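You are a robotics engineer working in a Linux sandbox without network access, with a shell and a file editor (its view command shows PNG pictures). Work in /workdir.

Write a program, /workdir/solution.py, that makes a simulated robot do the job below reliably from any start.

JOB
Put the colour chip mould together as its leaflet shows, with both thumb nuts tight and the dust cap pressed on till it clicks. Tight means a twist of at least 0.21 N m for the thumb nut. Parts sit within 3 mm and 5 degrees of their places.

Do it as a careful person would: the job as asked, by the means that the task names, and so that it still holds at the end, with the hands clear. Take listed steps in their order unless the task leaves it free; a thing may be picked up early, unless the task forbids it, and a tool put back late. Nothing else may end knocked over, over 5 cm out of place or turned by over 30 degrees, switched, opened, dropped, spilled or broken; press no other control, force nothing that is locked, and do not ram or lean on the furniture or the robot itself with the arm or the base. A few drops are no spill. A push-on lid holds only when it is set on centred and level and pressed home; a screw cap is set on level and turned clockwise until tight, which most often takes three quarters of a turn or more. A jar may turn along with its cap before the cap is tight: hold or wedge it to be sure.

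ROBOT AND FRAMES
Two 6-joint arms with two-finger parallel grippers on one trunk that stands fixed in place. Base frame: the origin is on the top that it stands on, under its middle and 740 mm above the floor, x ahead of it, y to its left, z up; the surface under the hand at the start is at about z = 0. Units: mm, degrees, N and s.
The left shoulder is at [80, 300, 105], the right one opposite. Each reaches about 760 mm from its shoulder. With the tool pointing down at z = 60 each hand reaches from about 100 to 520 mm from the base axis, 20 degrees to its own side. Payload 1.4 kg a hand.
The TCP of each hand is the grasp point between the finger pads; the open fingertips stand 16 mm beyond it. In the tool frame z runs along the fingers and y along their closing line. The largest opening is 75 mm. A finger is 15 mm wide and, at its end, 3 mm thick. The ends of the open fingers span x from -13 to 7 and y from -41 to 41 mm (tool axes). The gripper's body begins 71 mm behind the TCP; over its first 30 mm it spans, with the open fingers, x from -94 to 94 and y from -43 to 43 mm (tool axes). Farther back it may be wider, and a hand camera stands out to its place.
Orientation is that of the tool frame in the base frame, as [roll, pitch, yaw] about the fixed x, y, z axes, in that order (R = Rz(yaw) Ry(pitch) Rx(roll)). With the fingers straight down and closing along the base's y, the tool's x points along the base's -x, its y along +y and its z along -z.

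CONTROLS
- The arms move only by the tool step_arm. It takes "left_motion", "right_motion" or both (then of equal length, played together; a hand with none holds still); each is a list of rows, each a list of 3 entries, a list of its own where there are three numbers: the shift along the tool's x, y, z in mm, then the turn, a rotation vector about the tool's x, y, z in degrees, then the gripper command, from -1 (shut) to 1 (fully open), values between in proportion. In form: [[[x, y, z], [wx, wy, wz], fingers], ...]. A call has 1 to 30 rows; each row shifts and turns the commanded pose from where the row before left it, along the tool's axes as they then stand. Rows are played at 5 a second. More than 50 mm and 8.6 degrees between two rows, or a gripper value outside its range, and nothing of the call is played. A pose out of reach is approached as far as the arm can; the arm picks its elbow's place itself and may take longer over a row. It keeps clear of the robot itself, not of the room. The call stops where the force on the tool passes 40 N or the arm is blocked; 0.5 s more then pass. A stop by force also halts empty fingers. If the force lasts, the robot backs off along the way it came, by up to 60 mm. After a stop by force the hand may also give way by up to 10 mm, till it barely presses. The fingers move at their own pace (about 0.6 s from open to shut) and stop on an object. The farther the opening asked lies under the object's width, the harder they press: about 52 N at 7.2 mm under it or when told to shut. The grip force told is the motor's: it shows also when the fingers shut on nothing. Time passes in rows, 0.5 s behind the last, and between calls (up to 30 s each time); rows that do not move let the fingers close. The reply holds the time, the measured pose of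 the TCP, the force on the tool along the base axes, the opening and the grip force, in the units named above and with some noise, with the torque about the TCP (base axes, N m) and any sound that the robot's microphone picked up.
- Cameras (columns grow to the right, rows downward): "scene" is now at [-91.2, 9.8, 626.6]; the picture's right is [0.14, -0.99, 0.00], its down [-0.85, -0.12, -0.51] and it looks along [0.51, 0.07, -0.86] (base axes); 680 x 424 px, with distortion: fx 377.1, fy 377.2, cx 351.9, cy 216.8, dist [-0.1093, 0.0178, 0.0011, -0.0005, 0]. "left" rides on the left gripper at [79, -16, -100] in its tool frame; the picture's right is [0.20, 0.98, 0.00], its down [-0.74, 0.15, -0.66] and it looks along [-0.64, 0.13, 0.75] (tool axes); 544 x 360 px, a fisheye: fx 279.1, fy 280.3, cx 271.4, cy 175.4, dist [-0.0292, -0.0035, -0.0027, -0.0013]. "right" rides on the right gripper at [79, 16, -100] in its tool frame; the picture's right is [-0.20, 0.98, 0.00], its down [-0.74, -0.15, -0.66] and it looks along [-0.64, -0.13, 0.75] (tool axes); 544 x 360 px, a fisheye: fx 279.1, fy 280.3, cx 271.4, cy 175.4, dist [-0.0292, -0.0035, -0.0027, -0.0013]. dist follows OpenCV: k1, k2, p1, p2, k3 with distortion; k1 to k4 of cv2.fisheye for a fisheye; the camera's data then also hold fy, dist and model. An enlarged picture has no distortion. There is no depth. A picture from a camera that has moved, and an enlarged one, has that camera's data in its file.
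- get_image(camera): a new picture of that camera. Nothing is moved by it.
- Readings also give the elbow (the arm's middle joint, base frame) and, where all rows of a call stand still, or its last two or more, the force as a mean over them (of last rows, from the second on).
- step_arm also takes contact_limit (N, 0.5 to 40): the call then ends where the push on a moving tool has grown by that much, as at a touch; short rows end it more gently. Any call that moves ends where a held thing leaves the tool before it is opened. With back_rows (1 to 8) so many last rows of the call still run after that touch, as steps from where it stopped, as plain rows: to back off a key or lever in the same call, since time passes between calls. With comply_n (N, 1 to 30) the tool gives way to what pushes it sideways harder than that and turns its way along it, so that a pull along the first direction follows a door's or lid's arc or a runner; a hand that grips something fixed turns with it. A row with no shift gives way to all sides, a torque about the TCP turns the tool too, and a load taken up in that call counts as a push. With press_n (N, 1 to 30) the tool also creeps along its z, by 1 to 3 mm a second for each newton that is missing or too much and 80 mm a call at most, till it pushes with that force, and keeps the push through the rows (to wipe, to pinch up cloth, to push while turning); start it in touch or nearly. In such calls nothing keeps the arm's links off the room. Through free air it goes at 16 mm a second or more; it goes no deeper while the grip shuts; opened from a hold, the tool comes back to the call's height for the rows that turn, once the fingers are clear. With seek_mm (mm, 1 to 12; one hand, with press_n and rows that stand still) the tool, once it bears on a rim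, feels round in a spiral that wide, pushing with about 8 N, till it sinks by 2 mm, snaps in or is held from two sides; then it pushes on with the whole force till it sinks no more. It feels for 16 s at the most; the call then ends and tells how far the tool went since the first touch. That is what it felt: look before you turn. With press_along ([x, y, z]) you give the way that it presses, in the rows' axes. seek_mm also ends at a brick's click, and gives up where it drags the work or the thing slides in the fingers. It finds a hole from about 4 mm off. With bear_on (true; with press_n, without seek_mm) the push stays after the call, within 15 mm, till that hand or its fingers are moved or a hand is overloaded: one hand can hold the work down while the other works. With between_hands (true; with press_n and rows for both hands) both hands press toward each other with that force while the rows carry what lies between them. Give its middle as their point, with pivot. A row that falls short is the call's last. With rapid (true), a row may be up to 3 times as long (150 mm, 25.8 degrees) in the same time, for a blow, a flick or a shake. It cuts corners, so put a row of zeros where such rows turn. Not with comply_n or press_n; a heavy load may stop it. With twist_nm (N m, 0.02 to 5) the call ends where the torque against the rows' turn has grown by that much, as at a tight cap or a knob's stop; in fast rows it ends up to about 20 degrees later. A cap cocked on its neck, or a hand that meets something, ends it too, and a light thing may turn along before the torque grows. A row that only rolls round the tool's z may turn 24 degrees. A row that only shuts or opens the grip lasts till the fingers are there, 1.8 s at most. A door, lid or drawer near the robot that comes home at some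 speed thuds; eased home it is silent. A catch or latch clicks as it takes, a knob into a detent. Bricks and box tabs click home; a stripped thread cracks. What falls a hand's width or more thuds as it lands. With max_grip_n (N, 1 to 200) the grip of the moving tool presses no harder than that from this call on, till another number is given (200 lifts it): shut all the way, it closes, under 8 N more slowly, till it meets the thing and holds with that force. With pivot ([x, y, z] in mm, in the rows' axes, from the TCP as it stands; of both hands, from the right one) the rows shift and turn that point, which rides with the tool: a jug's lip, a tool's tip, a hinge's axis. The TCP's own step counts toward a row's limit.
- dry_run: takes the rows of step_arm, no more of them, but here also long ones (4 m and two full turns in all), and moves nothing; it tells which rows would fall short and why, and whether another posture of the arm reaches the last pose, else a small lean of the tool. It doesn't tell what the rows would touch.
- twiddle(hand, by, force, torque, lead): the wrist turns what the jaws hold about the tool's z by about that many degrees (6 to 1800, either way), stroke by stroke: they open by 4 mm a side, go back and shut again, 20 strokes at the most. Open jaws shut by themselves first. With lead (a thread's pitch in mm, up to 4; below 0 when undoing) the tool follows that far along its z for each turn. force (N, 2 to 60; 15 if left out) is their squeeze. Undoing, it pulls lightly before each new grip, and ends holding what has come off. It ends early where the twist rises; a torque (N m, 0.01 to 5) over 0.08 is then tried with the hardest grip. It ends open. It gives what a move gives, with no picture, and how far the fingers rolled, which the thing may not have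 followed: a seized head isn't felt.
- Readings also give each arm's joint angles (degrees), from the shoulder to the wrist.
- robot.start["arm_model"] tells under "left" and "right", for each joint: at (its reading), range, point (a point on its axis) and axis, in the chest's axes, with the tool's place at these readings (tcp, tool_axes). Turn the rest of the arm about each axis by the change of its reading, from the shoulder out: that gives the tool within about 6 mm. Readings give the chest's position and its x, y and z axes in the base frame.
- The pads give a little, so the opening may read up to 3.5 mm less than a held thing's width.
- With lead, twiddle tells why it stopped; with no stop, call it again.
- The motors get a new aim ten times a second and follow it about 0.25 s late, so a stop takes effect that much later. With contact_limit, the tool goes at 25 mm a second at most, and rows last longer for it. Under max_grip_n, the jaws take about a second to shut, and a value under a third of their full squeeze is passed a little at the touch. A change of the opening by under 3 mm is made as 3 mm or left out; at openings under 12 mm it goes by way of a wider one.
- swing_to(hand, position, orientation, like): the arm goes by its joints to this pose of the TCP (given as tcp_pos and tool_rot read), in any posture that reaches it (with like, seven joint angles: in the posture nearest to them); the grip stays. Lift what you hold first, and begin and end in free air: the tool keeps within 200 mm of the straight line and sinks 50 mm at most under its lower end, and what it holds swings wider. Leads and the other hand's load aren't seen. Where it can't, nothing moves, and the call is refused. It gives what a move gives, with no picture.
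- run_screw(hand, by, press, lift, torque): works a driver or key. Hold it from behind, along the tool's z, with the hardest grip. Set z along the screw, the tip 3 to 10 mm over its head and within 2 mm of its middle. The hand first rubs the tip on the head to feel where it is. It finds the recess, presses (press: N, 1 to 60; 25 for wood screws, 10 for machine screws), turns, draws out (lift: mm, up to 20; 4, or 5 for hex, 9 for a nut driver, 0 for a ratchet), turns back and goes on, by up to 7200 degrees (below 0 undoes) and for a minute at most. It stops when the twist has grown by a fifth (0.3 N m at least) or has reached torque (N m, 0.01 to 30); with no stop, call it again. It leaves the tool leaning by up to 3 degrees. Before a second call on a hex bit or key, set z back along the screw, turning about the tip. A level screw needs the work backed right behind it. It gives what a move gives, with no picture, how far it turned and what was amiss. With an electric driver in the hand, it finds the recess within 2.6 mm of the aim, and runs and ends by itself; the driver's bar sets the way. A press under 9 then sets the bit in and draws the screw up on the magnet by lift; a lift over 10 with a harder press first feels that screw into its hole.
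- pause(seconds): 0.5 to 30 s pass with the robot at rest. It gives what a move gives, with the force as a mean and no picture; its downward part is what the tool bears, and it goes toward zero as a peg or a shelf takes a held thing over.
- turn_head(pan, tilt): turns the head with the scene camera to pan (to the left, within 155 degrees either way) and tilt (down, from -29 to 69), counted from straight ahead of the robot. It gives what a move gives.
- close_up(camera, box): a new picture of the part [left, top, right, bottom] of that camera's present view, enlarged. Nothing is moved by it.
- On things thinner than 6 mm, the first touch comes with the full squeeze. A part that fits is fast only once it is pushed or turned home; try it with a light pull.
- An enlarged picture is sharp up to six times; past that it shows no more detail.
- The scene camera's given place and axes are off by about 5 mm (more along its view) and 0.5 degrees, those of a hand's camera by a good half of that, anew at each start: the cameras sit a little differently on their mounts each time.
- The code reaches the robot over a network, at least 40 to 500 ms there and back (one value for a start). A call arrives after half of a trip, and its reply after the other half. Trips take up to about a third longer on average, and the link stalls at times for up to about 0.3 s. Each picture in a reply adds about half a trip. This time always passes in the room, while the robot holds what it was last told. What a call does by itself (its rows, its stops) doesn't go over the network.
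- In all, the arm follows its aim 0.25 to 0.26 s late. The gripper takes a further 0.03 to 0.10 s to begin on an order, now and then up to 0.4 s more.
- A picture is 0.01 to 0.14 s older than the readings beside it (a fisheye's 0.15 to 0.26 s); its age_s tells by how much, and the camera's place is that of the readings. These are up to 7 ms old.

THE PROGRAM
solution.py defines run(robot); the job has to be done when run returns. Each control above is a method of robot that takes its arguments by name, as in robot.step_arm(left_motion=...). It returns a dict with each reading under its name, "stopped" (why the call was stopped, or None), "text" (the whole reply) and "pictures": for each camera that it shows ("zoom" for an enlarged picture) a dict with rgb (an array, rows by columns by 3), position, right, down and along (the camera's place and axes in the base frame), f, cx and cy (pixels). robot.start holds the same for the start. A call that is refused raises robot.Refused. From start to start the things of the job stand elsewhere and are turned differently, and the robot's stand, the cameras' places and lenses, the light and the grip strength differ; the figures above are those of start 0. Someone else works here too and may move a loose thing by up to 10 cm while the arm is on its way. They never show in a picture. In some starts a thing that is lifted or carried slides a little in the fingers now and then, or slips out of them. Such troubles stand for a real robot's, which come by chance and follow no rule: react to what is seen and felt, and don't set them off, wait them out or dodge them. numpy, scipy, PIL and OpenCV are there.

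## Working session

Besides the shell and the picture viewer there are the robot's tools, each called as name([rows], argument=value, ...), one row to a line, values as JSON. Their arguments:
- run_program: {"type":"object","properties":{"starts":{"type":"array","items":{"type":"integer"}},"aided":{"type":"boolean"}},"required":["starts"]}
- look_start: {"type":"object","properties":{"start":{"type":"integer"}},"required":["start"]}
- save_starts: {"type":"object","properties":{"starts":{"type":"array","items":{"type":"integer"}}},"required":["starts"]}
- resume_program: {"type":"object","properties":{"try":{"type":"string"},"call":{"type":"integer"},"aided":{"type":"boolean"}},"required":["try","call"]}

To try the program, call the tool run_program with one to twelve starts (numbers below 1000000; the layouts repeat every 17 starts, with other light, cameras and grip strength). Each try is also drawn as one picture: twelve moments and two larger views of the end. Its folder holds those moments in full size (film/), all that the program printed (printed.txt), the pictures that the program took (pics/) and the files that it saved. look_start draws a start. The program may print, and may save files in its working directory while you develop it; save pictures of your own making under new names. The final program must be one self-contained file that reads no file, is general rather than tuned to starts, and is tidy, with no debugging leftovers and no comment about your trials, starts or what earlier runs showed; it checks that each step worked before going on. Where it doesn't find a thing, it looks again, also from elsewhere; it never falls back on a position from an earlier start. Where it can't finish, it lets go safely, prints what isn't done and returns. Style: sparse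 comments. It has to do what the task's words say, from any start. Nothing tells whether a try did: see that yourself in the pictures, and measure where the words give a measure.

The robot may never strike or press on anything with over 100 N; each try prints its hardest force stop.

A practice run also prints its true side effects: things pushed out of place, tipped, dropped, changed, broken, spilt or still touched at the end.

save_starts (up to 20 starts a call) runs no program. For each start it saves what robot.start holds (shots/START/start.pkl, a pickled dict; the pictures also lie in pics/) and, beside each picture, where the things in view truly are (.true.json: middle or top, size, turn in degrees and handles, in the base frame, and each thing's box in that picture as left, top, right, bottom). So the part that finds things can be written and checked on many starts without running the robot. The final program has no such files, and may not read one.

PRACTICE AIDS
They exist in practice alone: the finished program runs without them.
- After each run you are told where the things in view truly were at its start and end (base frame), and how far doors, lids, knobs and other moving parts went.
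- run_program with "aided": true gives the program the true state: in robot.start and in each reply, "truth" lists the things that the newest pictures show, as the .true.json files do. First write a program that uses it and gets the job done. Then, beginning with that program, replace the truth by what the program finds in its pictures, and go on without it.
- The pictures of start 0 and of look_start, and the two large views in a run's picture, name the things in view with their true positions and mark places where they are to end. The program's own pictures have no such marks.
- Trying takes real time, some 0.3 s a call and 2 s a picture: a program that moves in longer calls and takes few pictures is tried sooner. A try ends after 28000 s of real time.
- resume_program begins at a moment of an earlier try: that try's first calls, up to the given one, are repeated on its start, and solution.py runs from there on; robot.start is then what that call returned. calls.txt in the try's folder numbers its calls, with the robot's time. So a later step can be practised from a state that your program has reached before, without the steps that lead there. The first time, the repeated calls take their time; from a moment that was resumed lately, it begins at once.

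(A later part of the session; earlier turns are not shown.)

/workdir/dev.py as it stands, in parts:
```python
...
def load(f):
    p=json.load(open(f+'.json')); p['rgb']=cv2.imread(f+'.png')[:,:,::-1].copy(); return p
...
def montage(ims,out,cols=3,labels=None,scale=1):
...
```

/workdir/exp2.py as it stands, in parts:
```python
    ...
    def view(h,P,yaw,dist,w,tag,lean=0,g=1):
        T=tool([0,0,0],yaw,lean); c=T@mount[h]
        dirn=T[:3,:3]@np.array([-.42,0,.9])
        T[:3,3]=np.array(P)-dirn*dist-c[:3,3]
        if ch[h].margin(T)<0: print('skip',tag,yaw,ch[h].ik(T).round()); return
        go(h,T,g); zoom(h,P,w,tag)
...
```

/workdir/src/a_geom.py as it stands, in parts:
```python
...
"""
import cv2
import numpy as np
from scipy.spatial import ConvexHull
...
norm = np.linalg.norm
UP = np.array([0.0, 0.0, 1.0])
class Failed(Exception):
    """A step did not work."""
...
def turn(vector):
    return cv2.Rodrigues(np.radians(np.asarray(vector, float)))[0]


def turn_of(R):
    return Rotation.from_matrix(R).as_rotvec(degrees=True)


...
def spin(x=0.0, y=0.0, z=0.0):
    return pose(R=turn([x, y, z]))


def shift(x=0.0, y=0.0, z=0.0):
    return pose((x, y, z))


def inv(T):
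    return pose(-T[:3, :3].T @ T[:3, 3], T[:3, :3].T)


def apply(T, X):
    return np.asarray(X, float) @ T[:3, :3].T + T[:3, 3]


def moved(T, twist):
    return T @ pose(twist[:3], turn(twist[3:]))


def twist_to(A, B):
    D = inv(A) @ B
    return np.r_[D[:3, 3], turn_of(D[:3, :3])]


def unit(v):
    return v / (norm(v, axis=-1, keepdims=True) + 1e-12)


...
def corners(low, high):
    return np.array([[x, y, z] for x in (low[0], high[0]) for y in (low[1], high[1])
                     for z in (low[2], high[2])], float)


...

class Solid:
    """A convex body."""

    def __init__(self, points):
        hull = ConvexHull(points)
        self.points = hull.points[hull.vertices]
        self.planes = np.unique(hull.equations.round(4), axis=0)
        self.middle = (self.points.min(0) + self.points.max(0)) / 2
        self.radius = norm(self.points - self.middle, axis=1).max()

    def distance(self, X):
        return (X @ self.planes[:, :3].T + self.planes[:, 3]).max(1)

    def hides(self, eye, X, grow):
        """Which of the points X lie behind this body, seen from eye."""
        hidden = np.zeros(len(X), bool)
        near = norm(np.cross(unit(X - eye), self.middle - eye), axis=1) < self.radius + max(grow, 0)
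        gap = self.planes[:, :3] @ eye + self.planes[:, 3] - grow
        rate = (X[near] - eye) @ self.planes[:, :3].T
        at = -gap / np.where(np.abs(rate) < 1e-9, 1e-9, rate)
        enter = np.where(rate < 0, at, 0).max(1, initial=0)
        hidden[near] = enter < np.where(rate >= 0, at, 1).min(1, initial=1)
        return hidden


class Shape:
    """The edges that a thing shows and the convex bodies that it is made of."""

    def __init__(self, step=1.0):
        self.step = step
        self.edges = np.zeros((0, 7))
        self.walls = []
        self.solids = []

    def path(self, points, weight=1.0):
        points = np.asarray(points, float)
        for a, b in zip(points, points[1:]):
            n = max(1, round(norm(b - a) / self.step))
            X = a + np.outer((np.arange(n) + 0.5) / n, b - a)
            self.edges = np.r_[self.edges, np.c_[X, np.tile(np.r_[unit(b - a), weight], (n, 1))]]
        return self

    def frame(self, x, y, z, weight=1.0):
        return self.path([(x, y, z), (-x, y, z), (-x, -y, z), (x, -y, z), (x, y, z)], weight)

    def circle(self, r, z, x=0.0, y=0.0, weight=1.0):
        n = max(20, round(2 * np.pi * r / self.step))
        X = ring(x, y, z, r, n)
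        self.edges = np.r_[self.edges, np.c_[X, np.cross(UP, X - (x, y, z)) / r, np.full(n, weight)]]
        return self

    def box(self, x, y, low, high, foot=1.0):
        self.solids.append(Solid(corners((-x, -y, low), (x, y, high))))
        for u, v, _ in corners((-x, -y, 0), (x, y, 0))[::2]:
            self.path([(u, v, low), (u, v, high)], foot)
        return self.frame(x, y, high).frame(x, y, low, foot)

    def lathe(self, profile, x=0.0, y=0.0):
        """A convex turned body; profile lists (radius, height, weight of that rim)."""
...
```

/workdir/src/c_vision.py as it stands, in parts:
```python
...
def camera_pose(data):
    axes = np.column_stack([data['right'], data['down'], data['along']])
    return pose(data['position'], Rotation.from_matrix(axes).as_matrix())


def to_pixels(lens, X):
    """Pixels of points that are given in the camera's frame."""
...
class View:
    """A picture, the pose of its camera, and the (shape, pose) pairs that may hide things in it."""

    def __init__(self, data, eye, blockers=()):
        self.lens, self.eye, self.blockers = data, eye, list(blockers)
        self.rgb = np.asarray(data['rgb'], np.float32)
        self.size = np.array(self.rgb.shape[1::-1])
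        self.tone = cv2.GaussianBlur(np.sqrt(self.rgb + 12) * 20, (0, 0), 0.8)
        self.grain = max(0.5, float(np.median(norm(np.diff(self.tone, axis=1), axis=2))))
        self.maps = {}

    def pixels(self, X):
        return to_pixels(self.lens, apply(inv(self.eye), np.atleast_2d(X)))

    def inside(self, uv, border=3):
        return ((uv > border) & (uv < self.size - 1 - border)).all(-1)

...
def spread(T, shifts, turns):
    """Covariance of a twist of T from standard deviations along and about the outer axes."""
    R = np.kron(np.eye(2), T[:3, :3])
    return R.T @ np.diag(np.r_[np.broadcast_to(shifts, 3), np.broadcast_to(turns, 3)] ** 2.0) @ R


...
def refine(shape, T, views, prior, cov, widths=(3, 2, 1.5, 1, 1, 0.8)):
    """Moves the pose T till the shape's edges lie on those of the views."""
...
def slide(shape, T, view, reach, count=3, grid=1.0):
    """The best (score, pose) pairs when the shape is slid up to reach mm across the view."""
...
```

View /workdir/v/a.png

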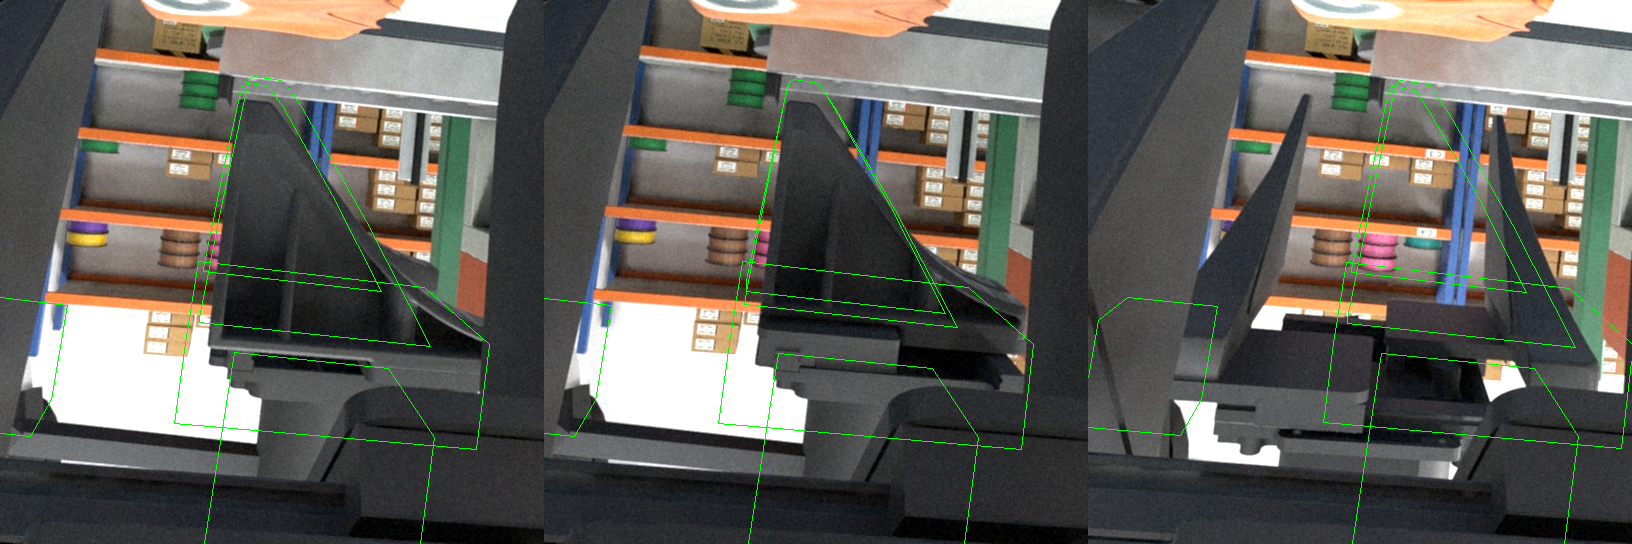

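```bash
cd /workdir && cat > t.py <<'E'
from dev import *
D=pickle.load(open('runs/005_start5/log.pkl','rb'))
ims=[np.clip(D['log'][i]['pic']['rgb'][100:444,100:444]*g,0,255) for i,g in((20,1),(21,1),(25,2),(26,2))]
ims=[cv2.resize(i,(460,460),interpolation=cv2.INTER_CUBIC).clip(0,255) for i in ims]
montage(ims,'v/a.png',4)
print(D['log'][20]['pic'].keys(),{k:v for k,v in D['log'][20]['pic'].items() if k!='rgb'})
E
python3 t.py; grep -n "close_up" -A3 runs/006_start0/calls.txt | head -8 | cut -c1-250
```

```text
dict_keys(['position', 'right', 'down', 'along', 'f', 'cx', 'cy', 'age_s', 'rgb']) {'position': array([248.7, 258.1, 186.7]), 'right': array([-0.2 ,  0.98,  0.01]), 'down': array([0.74, 0.15, 0.65]), 'along': array([ 0.64,  0.14, -0.76]), 'f': 1050.6, 'cx': 369.2, 'cy': 604.0, 'age_s': 0.225}
5:5 5.9 s close_up
6:6 6.0 s close_up
7:7 6.1 s close_up
8:8 6.2 s close_up
9:9 6.4 s close_up
10:10 6.5 s close_up
11-11 9.3 s step_arm
12-12 10.3 s step_arm
```

View /workdir/v/a.png

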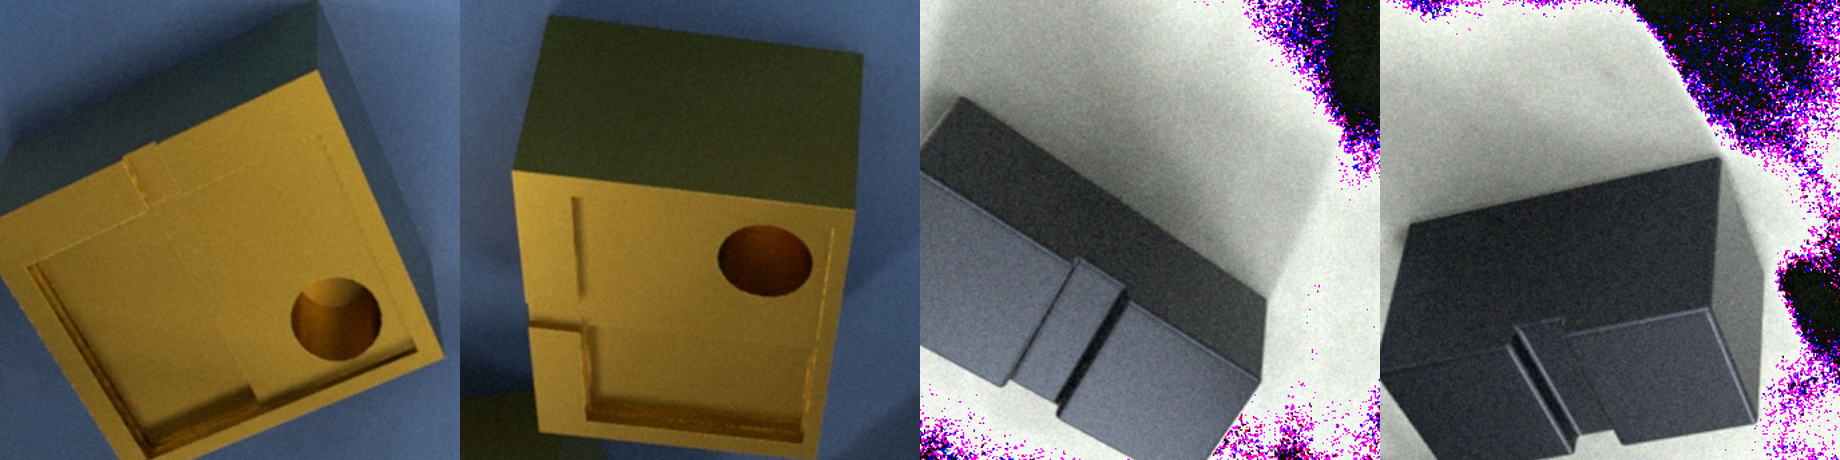

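```bash
cd /workdir && python3 - <<'E'
s=open('src/a_geom.py').read()
s=s.replace('''        self.radius = norm(self.points - self.middle, axis=1).max()

    def distance''','''        self.radius = norm(self.points - self.middle, axis=1).max()
        pairs = {(min(a, b), max(a, b)) for face in hull.simplices for a, b in zip(face, np.roll(face, 1))}
        skin = np.vstack([np.linspace(hull.points[a], hull.points[b], 12) for a, b in pairs])
        cells = np.round(skin / max(3.0, self.radius / 8))
        self.skin = np.vstack([self.points, skin[np.unique(cells, axis=0, return_index=True)[1]]])

    def distance''')
s=s.replace('''class Solid:''','''def block(low, high):
    return Solid(corners(low, high))


class Solid:''')
s=s.replace('''    def __init__(self, step=1.0):
        self.step = step
        self.edges = np.zeros((0, 7))
        self.walls = []
        self.solids = []
''','''    def __init__(self, step=1.0, solids=()):
        self.step = step
        self.edges = np.zeros((0, 7))
        self.walls = []
        self.solids = list(solids)
''')
s=s.replace("self.solids.append(Solid(corners((-x, -y, low), (x, y, high))))","self.solids.append(block((-x, -y, low), (x, y, high)))")
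s=s.replace('''import cv2
import numpy as np''','''from functools import lru_cache

import cv2
import numpy as np''')
open('src/a_geom.py','w').write(s)
E
cat > src/b_parts.py <<'E'
# ---------------------------------------------------------------- the kit

BOARD_TOP = 8.0
PAD = np.array([-1.0, 0.0, 16.0])   # middle of the fingertips' end, in the tool's frame


class Kind:
    """A kind of part, with the turns that leave it alike and the ways to grip it.

    A grip pinches the part at a height on its axis, with the fingertips a bite beyond that point.
    """

    def __init__(self, name, colour, shape, twins=(), turned=False, heights=(0,), bites=(), axes=(1,)):
        self.name, self.colour, self.shape, self.turned = name, colour, shape, turned
        self.half = shape.points.max(0)
        self.radius = norm(shape.points, axis=1).max()
        self.twins = [np.eye(4), *twins]
        self.alike = np.array([T @ spin(z=a) for T in self.twins for a in range(0, 360 if turned else 1, 15)])
        ways = [(axis, side, lean, height, bite) for axis in axes for side in ((1,) if turned else (1, -1))
                for lean in np.arange(-180, 180, 7.5 if turned else 15) for height in heights for bite in bites]
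        self.grips = np.array([self.grip(*way) for way in ways])
        self.widths = np.array([2 * self.half[way[0]] for way in ways])
        self.flaws = np.array([0.35 * (max(bites) - bite) + 0.15 * (height - min(heights))
                               for *_, height, bite in ways])

    @staticmethod
    def grip(axis, side, lean, height, bite):
        closing = side * np.eye(3)[axis]
        along = -UP if axis < 2 else np.eye(3)[0]
        R = np.column_stack([np.cross(closing, along), closing, along])
        return pose(height * UP, R) @ spin(y=lean) @ pose(bite * UP - PAD)


def bolster_shape():
    shape = Shape(2.0).box(95, 38, -22, 0, 0.3).frame(47.1, 21.8, 0)
    for k in (-1, 1):
        shape.circle(6.6, 0, 58 * k, -16 * k).lathe([(4, 0, 0), (4, 45.3, 0.3), (3, 46.3, 1)], 80 * k)
    return shape


def plate_shape():
    shape = Shape(2.0).box(95, 26, -7, 7, 0.3).circle(7.5, 7)
    for k in (-1, 1):
        shape.circle(6.6, 7, 58 * k, -16 * k).circle(5, 7, 80 * k).circle(6, 7, 37.3 * k, 11 * k)
    return shape


def runner_shape():
    shape = Shape(1.0, [block((-10, -21, -13), (10, 21, 10)), block((-10, 3.2, 10), (10, 21, 13)),
                        block((-10, -21, 10), (10, -3.2, 13))]).frame(10, 21, -13, 0.7)
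    for k in (-1, 1):
        shape.path([(-10, 3.2 * k, 13), (-10, 21 * k, 13), (10, 21 * k, 13), (10, 3.2 * k, 13)])
        shape.path([(-10, 3.2 * k, 13), (10, 3.2 * k, 13)], 1.5)
        shape.path([(10 * k, -3.2, 13), (10 * k, -3.2, 10), (10 * k, 3.2, 10), (10 * k, 3.2, 13)], 2)
        for side in (-1, 1):
            shape.path([(10 * k, 21 * side, -13), (10 * k, 21 * side, 13)], 0.7)
    return shape


def pin_shape(r, h, bevel):
    return Shape(0.5).lathe([(r - bevel, -h, 1), (r, bevel - h, 1), (r, h - bevel, 1), (r - bevel, h, 1)])


BOLSTER = Kind('bolster', 'steel', bolster_shape(), [spin(z=180)])
RUNNER = Kind('runner block', 'black', runner_shape(), [spin(z=180)], bites=(-2.5, 2, 6), axes=(0, 1, 2))
INSERT = Kind('cavity insert', 'brass', Shape(1.0).box(18, 21, -13, 13, 0.5).circle(5.6, 12.2, 9.3, 11, 2),
              bites=(-2.5, 2, 6), axes=(0, 1, 2))
CORE_PIN = Kind('core pin', 'black', pin_shape(5, 14.5, 1.5), [spin(x=180)], True, (2, 6, 9.5), (3, 4.5, 7))
GUIDE_PIN = Kind('guide pin', 'steel', pin_shape(6, 21, 1.8), [spin(x=180)], True, (5, 11, 16), (3.5, 5, 8))
PLATE = Kind('top plate', 'steel', plate_shape(), [spin(z=180)], bites=(6, 10))
NUT = Kind('thumb nut', 'black', Shape(0.7).lathe([(9.1, -9, 1), (9.1, -2.9, 0)])
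           .lathe([(13.7, -2.9, 1), (13.7, 8, 0), (13.1, 9, 1)]).circle(4.3, 9),
           turned=True, heights=(3,), bites=(4, 7, 9.5))
BUSH = Kind('sprue bush', 'steel', Shape(0.7).lathe([(5.4, -17, 0.5), (6.8, -15.6, 0.5), (6.8, -3.2, 0)])
            .lathe([(12, -3.2, 1), (12, 15.5, 1), (10.5, 17, 1)]),
            turned=True, heights=(7,), bites=(4, 7.5))
RING = Kind('locating ring', 'orange', Shape(1.0).lathe([(22, -5.5, 1), (22, 4.7, 1), (21.2, 5.5, 1)])
            .circle(13.4, 5.5), [spin(x=180)], True, bites=(2, 3.8))
CAP = Kind('dust cap', 'red', Shape(1.0).lathe([(15, -8, 1), (15, 6.5, 1), (13.5, 8, 1)]),
           turned=True, bites=(3, 6))


@lru_cache(None)
def hand_shape(opening, side):
    """The hand in the tool's frame: two fingers, the body, the wrist and the camera."""
    z = np.array([16, 14.5, 7, 0, -6, -12, -30, -50, -70])
    front = np.array([5.2, 6.6, 7.2, 7.2, 7.3, 7.3, 9.2, 9.9, 11])
    back = np.array([-5, -6.9, -13.7, -19.4, -23, -27.9, -42.5, -53.4, -80])
    outer = opening / 2 + np.array([0, 2, 3, 4.2, 5.2, 6.1, 12.2, 20.1, 21])
    inner = opening / 2 + 0.04 * np.maximum(0, -6 - z)
    shape = Shape(1.0)
    for k in (-1, 1):
        shape.path(np.c_[front, k * outer, z][:-1])
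        if opening > 30:
            shape.path(np.r_[[(front[0], k * inner[0], z[0])], np.c_[back, k * inner, z][:-1]])
        for part in (slice(0, 6), slice(5, 9)):
            shape.solids.append(Solid(np.vstack([np.c_[x, k * y, z][part] for x in (front, back)
                                                 for y in (inner, outer)])))
    shape.solids += [block((-97, -46, -110), (18, 46, -66)), block((-85, -40, -205), (-3, 40, -110)),
                     block((0, -16 * side - 20, -135), (100, -16 * side + 20, -80))]
    return shape


E
cat > src/d_belief.py <<'E'


# ---------------------------------------------------------------- what is known

class Belief:
    """One Kalman filter over the errors of arms and cameras and the poses of things."""

    def __init__(self):
        self.x, self.P = np.zeros(0), np.zeros((0, 0))
        self.things = []

    def add(self, mean, deviation):
        slots = len(self.x) + np.arange(len(mean))
        self.x, self.P = np.r_[self.x, mean], np.pad(self.P, (0, len(mean)))
        self.P[slots, slots] = np.square(deviation)
        return slots

    def fade(self, slots, keep, fresh):
        """Keeps that share of what is known of the slots and adds a fresh covariance."""
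        self.x[slots] *= keep
        self.P[slots] *= np.reshape(keep, (-1, 1))
        self.P[:, slots] *= keep
        self.P[np.ix_(slots, slots)] += fresh

    def expect(self, thing, view):
        """Where the thing should appear, the Jacobian of that pose and its covariance."""
        camera = view.camera
        T = thing.T
        back = inv(camera.eye(self.x, view.lens)) @ T
        H = np.zeros((6, len(self.x)))
        for i in {*thing.slots, *camera.lens_slots}:
            x = self.x.copy()
            x[i] += 0.01
            H[:, i] = twist_to(back, inv(camera.eye(x, view.lens)) @ thing.pose(x)) / 0.01
        return T, H, H @ self.P @ H.T + 1e-4 * np.eye(6)

    def learn(self, thing, view, fit):
        T, H, S = self.expect(thing, view)
        floor = spread(inv(view.eye) @ T, (0.12, 0.12, 0.004 * norm(T[:3, 3] - view.eye[:3, 3])), 0.15)
        gain = self.P @ H.T @ np.linalg.inv(np.eye(6) + fit.info @ (S + floor))
        self.x += gain @ (fit.info @ twist_to(T, fit.T) + fit.pull)
        self.P -= gain @ fit.info @ H @ self.P
        self.P = (self.P + self.P.T) / 2
        for other in self.things:
            other.local = moved(other.local, self.x[other.own])
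            self.x[other.own] = 0
        view.eye = view.camera.eye(self.x, view.lens)


class Thing:
    """Something with an uncertain pose, either in the room or riding on a hand or another thing."""

    def __init__(self, belief, kind, T, cov):
        self.belief, self.kind, self.shape = belief, kind, kind.shape
        self.own = belief.add(np.zeros(6), 0)
        self.put(T, cov)
        belief.things.append(self)

    def put(self, T, cov, parent=None):
        self.parent = parent
        self.local = inv(parent.T) @ T if parent else T
        self.belief.fade(self.own, 0, cov)

    def loosen(self, shifts, turns):
        self.belief.fade(self.own, 1, spread(self.T, shifts, turns))

    def pose(self, x):
        T = moved(self.local, x[self.own])
        return self.parent.pose(x) @ T if self.parent else T

    @property
    def T(self):
        return self.pose(self.belief.x)

    @property
    def slots(self):
        return [*self.own, *(self.parent.slots if self.parent else ())]
E
cat > src/e_arm.py <<'E'


# ---------------------------------------------------------------- the arms

class Chain:
    """Kinematics of one arm, from the robot's own model of it."""

    def __init__(self, model, chest):
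        real = norm(model['axis'], axis=1) > 0.5
        self.at, self.range, self.point, self.axis = (np.array(model[key], float)[real]
                                                      for key in ('at', 'range', 'point', 'axis'))
        self.point, self.axis = self.point + chest, unit(self.axis)
        self.home = pose(np.add(model['tcp'], chest),
                         Rotation.from_matrix(np.transpose(model['tool_axes'])).as_matrix())
        wrist = self.point[5] + self.axis[5] * ((self.point[4] - self.point[5]) @ self.axis[5])
        self.wrist = apply(inv(self.home), wrist)
        self.links = norm(np.diff([*self.point[1:4], wrist], axis=0), axis=1)
        self.offset = norm((self.point[1] - self.point[0])[:2])
        at = self.angles(self.home)
        self.sign = np.sign(np.diag([self.angles(self.tool(self.at + d)) - at for d in np.eye(6)]))
        self.zero = self.at - self.sign * at
        self.range[2, 0] = self.zero[2] + 22

    def frames(self, q):
        """The tool's pose, a point on each joint and each joint's axis."""
        T, points, axes = np.eye(4), [], []
        for point, axis, by in zip(self.point, self.axis, q - self.at):
            points.append(apply(T, point))
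            axes.append(T[:3, :3] @ axis)
            R = turn(axis * by)
            T = T @ pose(point - R @ point, R)
        return T @ self.home, np.array(points), np.array(axes)

    def tool(self, q):
        return self.frames(q)[0]

    def angles(self, T):
        upper, fore, hand = self.links
        x, z = T[..., :3, 0], T[..., :3, 2]
        W = T[..., :3, 3] + T[..., :3, :3] @ self.wrist - (*self.point[0, :2], self.point[1, 2])
        out = unit(W * (1, 1, 0))
        pitch = np.arctan2((z * out).sum(-1), z[..., 2]) % (2 * np.pi)
        r = (W * out).sum(-1) - self.offset - hand * np.sin(pitch)
        h = W[..., 2] - hand * np.cos(pitch)
        c = (r * r + h * h - upper ** 2 - fore ** 2) / (2 * upper * fore)
        elbow = np.where(c < 1, np.arccos(np.clip(c, -1, 1)), 1 - c)
        shoulder = np.arctan2(r, h) - np.arctan2(fore * np.sin(elbow), upper + fore * np.cos(elbow))
        ahead = out * np.cos(pitch)[..., None] - UP * np.sin(pitch)[..., None]
        return np.degrees(np.stack([
            np.arctan2(W[..., 1], W[..., 0]), shoulder, elbow, pitch - shoulder - elbow,
            np.arcsin(np.clip((z * np.cross(UP, out)).sum(-1), -1, 1)),
            np.arctan2((np.cross(ahead, x) * z).sum(-1), (ahead * x).sum(-1))], -1))

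    def joints(self, T):
        return self.zero + self.sign * self.angles(T)

    def slack(self, q):
        return np.minimum(q - self.range[:, 0], self.range[:, 1] - q).min(-1)

    def burden(self, q):
        """Rough torque of the arm's own weight on each joint, N m."""
        T, points, axes = self.frames(q)
        middles = np.array([points[1:3].mean(0), points[2:4].mean(0), points[4], apply(T, (-35, 0, -110))])
        weights = np.array([13, 10, 7, 9]) * (np.arange(6)[:, None] <= (1, 2, 4, 5))
        levers = (weights[:, :, None] * (middles - points[:, None])).sum(1) / 1000
        return (np.cross(levers, -UP) * axes).sum(1)


class Arm:
    """An arm with its camera. T is where the tool truly is; read and aim are in the motors' terms."""
    PLAY = 0.15

    def __init__(self, robot, name, belief):
        self.robot, self.name, self.belief = robot, name, belief
        self.side = 1 if name == 'left' else -1
        self.chain = Chain(robot.start['arm_model'][name], robot.start['chest position'])
        self.offsets = belief.add(np.zeros(6), 1.5)
        self.play = belief.add(np.zeros(6), self.PLAY)
        self.give = belief.add([0, 0.03, 0, 0.7, 0.6, 0.6], [0, 0.08, 0.12, 0.4, 0.4, 0.8])
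        self.base = belief.add(np.zeros(6), [9, 3, 3, 0.5, 0.7, 0.1])
        self.slots = [*self.offsets, *self.play, *self.give, *self.base]
        self.mount = belief.add(np.zeros(6), [3, 3, 3, 0.35, 0.35, 0.35])
        self.lens_slots = [*self.slots, *self.mount]
        self.q, self.load = None, None
        self.note(robot.start)
        self.aim, self.lag, self.fingers = self.read, np.zeros(3), 1.0
        self.lens = robot.start['pictures'][name]
        self.seat = inv(self.read) @ camera_pose(self.lens)

    def note(self, reply):
        position, rot, self.opening = (reply[f'{self.name}_{key}'] for key in ('tcp_pos', 'tool_rot', 'opening'))
        self.reply, before = reply, self.q
        self.read = pose(position, Rotation.from_euler('xyz', rot, degrees=True).as_matrix())
        self.q = self.chain.joints(self.read)
        self.torques = self.chain.burden(self.q)
        self.rest = inv(self.chain.tool(self.q)) @ self.read
        if before is not None:
            keep = np.exp(-np.abs(self.q - before) / 8)
            self.belief.fade(self.play, keep, np.diag(self.PLAY ** 2 * (1 - keep ** 2)))

    def footing(self, x):
        foot = pose(self.chain.point[0])
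        return moved(foot, x[self.base]) @ inv(foot)

    def bend(self, x, torques):
        return x[self.offsets] + x[self.play] + x[self.give] * torques

    def pose(self, x):
        return self.footing(x) @ self.chain.tool(self.q + self.bend(x, self.torques)) @ self.rest

    @property
    def T(self):
        return self.pose(self.belief.x)

    @property
    def shape(self):
        return hand_shape(round(self.opening), self.side)

    def eye(self, x, lens):
        return moved(self.pose(x) @ inv(self.read) @ camera_pose(lens), x[self.mount])

    def joints(self, T):
        """About the joint readings at which the tool truly stands at T; takes arrays of poses too."""
        x = self.belief.x
        return self.chain.joints(inv(self.footing(x)) @ T) - x[self.offsets]

    def tool(self, q):
        x = self.belief.x
        return self.footing(x) @ self.chain.tool(q + x[self.offsets])

    def reading(self, T):
        """What the motors read when the tool truly stands at T."""
        x = self.belief.x
        bare = inv(self.footing(x)) @ T
        q = self.chain.joints(bare)
        rest = inv(self.chain.tool(q)) @ bare
        return self.chain.tool(q - self.bend(x, self.chain.burden(q - x[self.offsets]))) @ rest

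    def follow(self, aims, step=25.0, still=1):
        """Plays rows through these aims; raises Failed if the arm is stopped."""
        rows, marks, at = [], [], self.aim
        for aim in aims:
            way, start = twist_to(at, aim), at
            n = int(max(norm(way[:3]) / step, norm(way[3:]) / 8)) + 1
            for i in range(1, n + 1):
                to = moved(start, way * i / n)
                rows.append([*twist_to(at, to).reshape(2, 3).tolist(), self.fingers])
                marks.append(at := to)
        rows += [[[0, 0, 0], [0, 0, 0], self.fingers]] * still
        marks += [at] * still
        for i in range(0, len(rows), 30):
            self.note(self.robot.step_arm(**{self.name + '_motion': rows[i:i + 30]}))
            if self.reply['stopped']:
                self.aim = min([self.aim, *marks[i:i + 30]], key=lambda T: norm(twist_to(T, self.read)))
                self.aim = pose(self.read[:3, 3], self.aim[:3, :3])
                raise Failed(f'the {self.name} arm was stopped: {self.reply["stopped"]}')
            self.aim = marks[i:i + 30][-1]

    def trace(self, poses, step=25.0, still=1):
        self.follow([pose(self.lag) @ self.reading(T) for T in poses], step, still)

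    def go(self, T, within=1.0, tries=4, step=15.0):
        """Goes straight to T through free air and makes up for sag and friction."""
        for _ in range(tries):
            self.trace([T], step)
            miss = self.reading(T)[:3, 3] - self.read[:3, 3]
            if norm(miss * (1, 1, 0.4)) < within:
                break
            self.lag = self.lag + 0.7 * miss

    def grip(self, opening, squeeze=None):
        self.fingers = float(np.clip(opening / 37.5 - 1, -1, 1))
        options = {'max_grip_n': squeeze} if squeeze else {}
        self.note(self.robot.step_arm(**{self.name + '_motion': [[[0, 0, 0], [0, 0, 0], self.fingers]] * 2},
                                      **options))

    def look(self, points, blockers=(), border=12):
        """An enlarged picture that holds these points, as far as the camera sees them."""
        eye = moved(self.T @ self.seat, self.belief.x[self.mount])
        size = np.array(self.lens['rgb'].shape[1::-1])
        uv = np.clip(to_pixels(self.lens, apply(inv(eye), points)), 0, size)
        half = np.clip(np.ptp(uv, axis=0).max() / 2 + border, 46, 165)
        middle = np.clip((uv.min(0) + uv.max(0)) / 2, half, size - half)
        reply = self.robot.close_up(camera=self.name, box=[int(v) for v in (*(middle - half), *(middle + half))])
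        self.note(reply)
        return View(reply['pictures']['zoom'], self, [(self.shape, self.T), *blockers])
E
python3 - <<'E'
s=open('/workdir/src/c_vision.py').read()
s=s.replace('''    """A picture, the pose of its camera, and the (shape, pose) pairs that may hide things in it."""

    def __init__(self, data, eye, blockers=()):
        self.lens, self.eye, self.blockers = data, eye, list(blockers)
''','''    """A picture, its camera, and the (shape, pose) pairs that may hide things in it."""

    def __init__(self, data, camera, blockers=()):
        self.lens, self.camera, self.blockers = data, camera, list(blockers)
        self.eye = camera.eye(camera.belief.x, data)
''')
open('/workdir/src/c_vision.py','w').write(s)
E
cat >> dev.py <<'E'
class Fixed:
    def __init__(s,T): s.T=T;s.belief=Belief();s.lens_slots=[]
    def eye(s,x,lens): return s.T
def view_of(pic,eye=None,blockers=()): return View(pic,Fixed(camera_pose(pic) if eye is None else eye),blockers)
E
time python3 -c "
from dev import *
print([(k.name,len(k.grips),len(k.alike),[len(s.skin) for s in k.shape.solids]) for k in (RUNNER,INSERT,CORE_PIN,PLATE,NUT,RING)])
print([len(s.skin) for s in hand_shape(20,1).solids])
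D=pickle.load(open('runs/009_start14/log.pkl','rb'))
class R: start=D['start']
b=Belief();a=Arm(R,'left',b);print(a.q,D['start']['left_joint angles'],a.chain.range,a.torques,twist_to(a.read,a.T),twist_to(a.read,a.reading(a.T)))
"
```

```text
[('runner block', 432, 2, [150, 70, 70]), ('cavity insert', 432, 1, [154]), ('core pin', 432, 48, [250]), ('top plate', 96, 2, [114]), ('thumb nut', 144, 24, [162, 322]), ('locating ring', 96, 48, [533])]
[162, 142, 162, 142, 150, 163, 152]
[ 0.31 25.68 76.72 78.59 89.7   0.41] [0.3, 25.6, 0.0, 76.9, 78.6, 89.7, 0.4] [[-148.    173.  ]
 [ -88.    118.  ]
 [  35.76  175.  ]
 [ -88.     88.  ]
 [   2.    178.  ]
 [-118.    118.  ]] [ 0.    9.18  5.46  0.17  0.   -0.  ] [ 0.44  0.02  1.44 -0.    0.39 -0.  ] [ 0.03  0.   -0.01 -0.    0.01 -0.  ]
real	0m1.103s
user	0m1.032s
sys	0m0.116s
```

```bash
cd /workdir && cat > t.py <<'E'
from dev import *
D=pickle.load(open('runs/006_start0/log.pkl','rb'))
T=[l['pic'] for l in D['log'] if l['tag']=='tile'];by=-35
from scipy.optimize import least_squares
board=Shape(4.).frame(150,320,8)
items=[(BOLSTER.shape,pose((245,by,30),turn([0,0,-90]))),(PLATE.shape,pose((390,by-20,23),turn([0,0,-90]))),(board,shift(315,by))]
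W=Shape(2.)
for s,P in items:
    e=s.edges.copy();e[:,:3]=apply(P,e[:,:3]);e[:,3:6]=e[:,3:6]@P[:3,:3].T;W.edges=np.r_[W.edges,e[e[:,6]>.5]]
vs=[view_of(p) for p in T];c=shift(315,by);W.edges[:,:3]-=c[:3,3]
s,G=slide(W,c,vs[4],20,1,1.5)[0]
f=refine(W,G,vs,G,spread(G,8,1),(6,4,3,2,2,1.5,1,1,.8));print(f.score,twist_to(c,f.T))
def ortho(z,x0,x1,y0,y1,k,v):
    X,Y=np.meshgrid(np.arange(x1,x0,-1/k),np.arange(y1,y0,-1/k),indexing='ij')
    uv=v.pixels(apply(f.T,np.c_[X.ravel()-315,Y.ravel(),np.full(X.size,z)])).reshape(*X.shape,2).astype(np.float32)
    im=cv2.remap(v.rgb,uv,None,cv2.INTER_CUBIC).clip(0,255).astype(np.uint8)
    for x in range(x0,x1,10): cv2.line(im,(0,int((x1-x)*k)),(12,int((x1-x)*k)),(255,0,0));cv2.putText(im,str(x),(14,int((x1-x)*k)+4),0,.35,(255,0,0))
    for y in range(y0,y1,10): cv2.line(im,(int((y1-y)*k),0),(int((y1-y)*k),10),(255,0,0));cv2.putText(im,str(y),(int((y1-y)*k)-10,22+12*(y//10%2)),0,.35,(255,0,0))
    return im
montage([ortho(22,350,440,80,320,3,vs[5]),ortho(22,340,430,-190,50,3,vs[4]),ortho(8,350,440,80,320,3,vs[5]),ortho(8,340,430,-190,50,3,vs[4]),ortho(0,450,540,10,250,3,vs[5]),ortho(0,450,540,-250,-10,3,vs[3])],'v/a.png',2)
E
python3 t.py
```

```text
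0.899815955796089 [-0.82  2.02 -8.39 -0.19  0.26  0.02]
```

View /workdir/v/a.png

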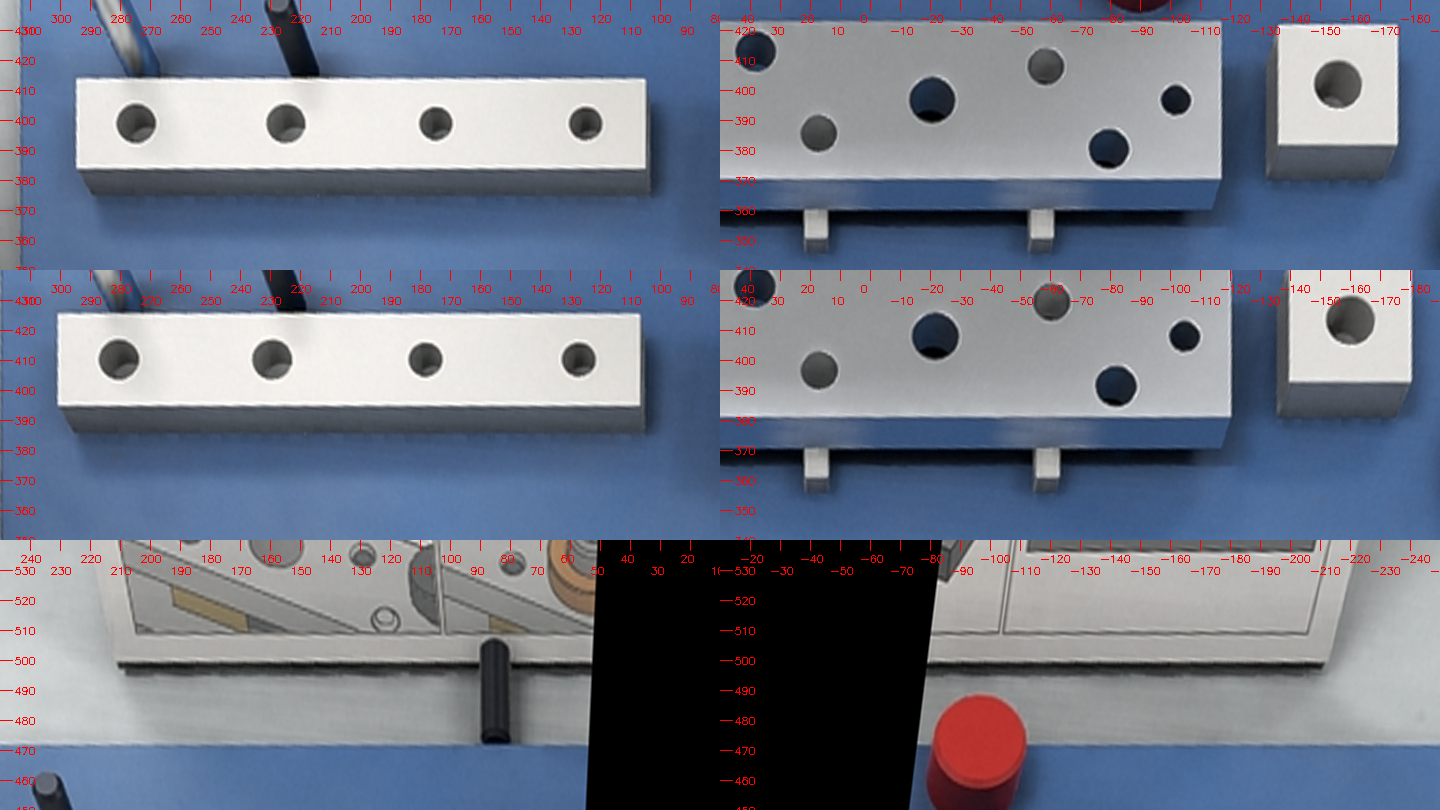

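```bash
cd /workdir && cat >> t.py <<'E'
fix=inv(f.T)@c;fix=c@inv(f.T)
sc=[l['pic'] for l in D['log'] if l['tag']=='scene'][0]
vs=[view_of(p,fix@camera_pose(p)) for p in T[3:]+[sc]]
L=Shape(4.)
for y in(-210,210,-203,203,-102,0,102): L.path([(0,y,10),(0,y,250)])
L.path([(0,-210,0),(0,210,0)])
best=max([refine(L,G,vs,G,spread(G,(2,3,1),(.3,5,.5)),(4,3,2,1.5,1,1)) for a in range(15,45,3) for G in [shift(498,by,2)@spin(y=a)]],key=lambda f:f.score)
print(best.score,best.T[:3,3],turn_of(best.T[:3,:3]))
Z,Y=np.meshgrid(np.arange(320,-10,-.5),np.arange(230,-230,-.5),indexing='ij')
X=apply(best.T,np.c_[np.zeros(Z.size),Y.ravel(),Z.ravel()]);out=0
for v in vs[::-1]:
    uv=v.pixels(X).reshape(*Z.shape,2).astype(np.float32);im=cv2.remap(v.rgb,uv,None,cv2.INTER_CUBIC).clip(0,255)
    out=np.where(v.inside(uv)[...,None],im,out)
out=out.astype(np.uint8)
for z in range(0,320,10): cv2.putText(out,'-'+str(z),(0,int((320-z)*2)+4),0,.35,(255,0,0))
for y in range(-220,230,20): cv2.putText(out,'|'+str(y),(int((230-y)*2)-1,655),0,.3,(255,0,0))
montage([out],'v/a.png')
E
python3 t.py
```

```text
0.899815955796089 [-0.82  2.02 -8.39 -0.19  0.26  0.02]
0.7795548735835856 [496.92 -34.64   2.58] [-0.5  28.17 -0.79]
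```

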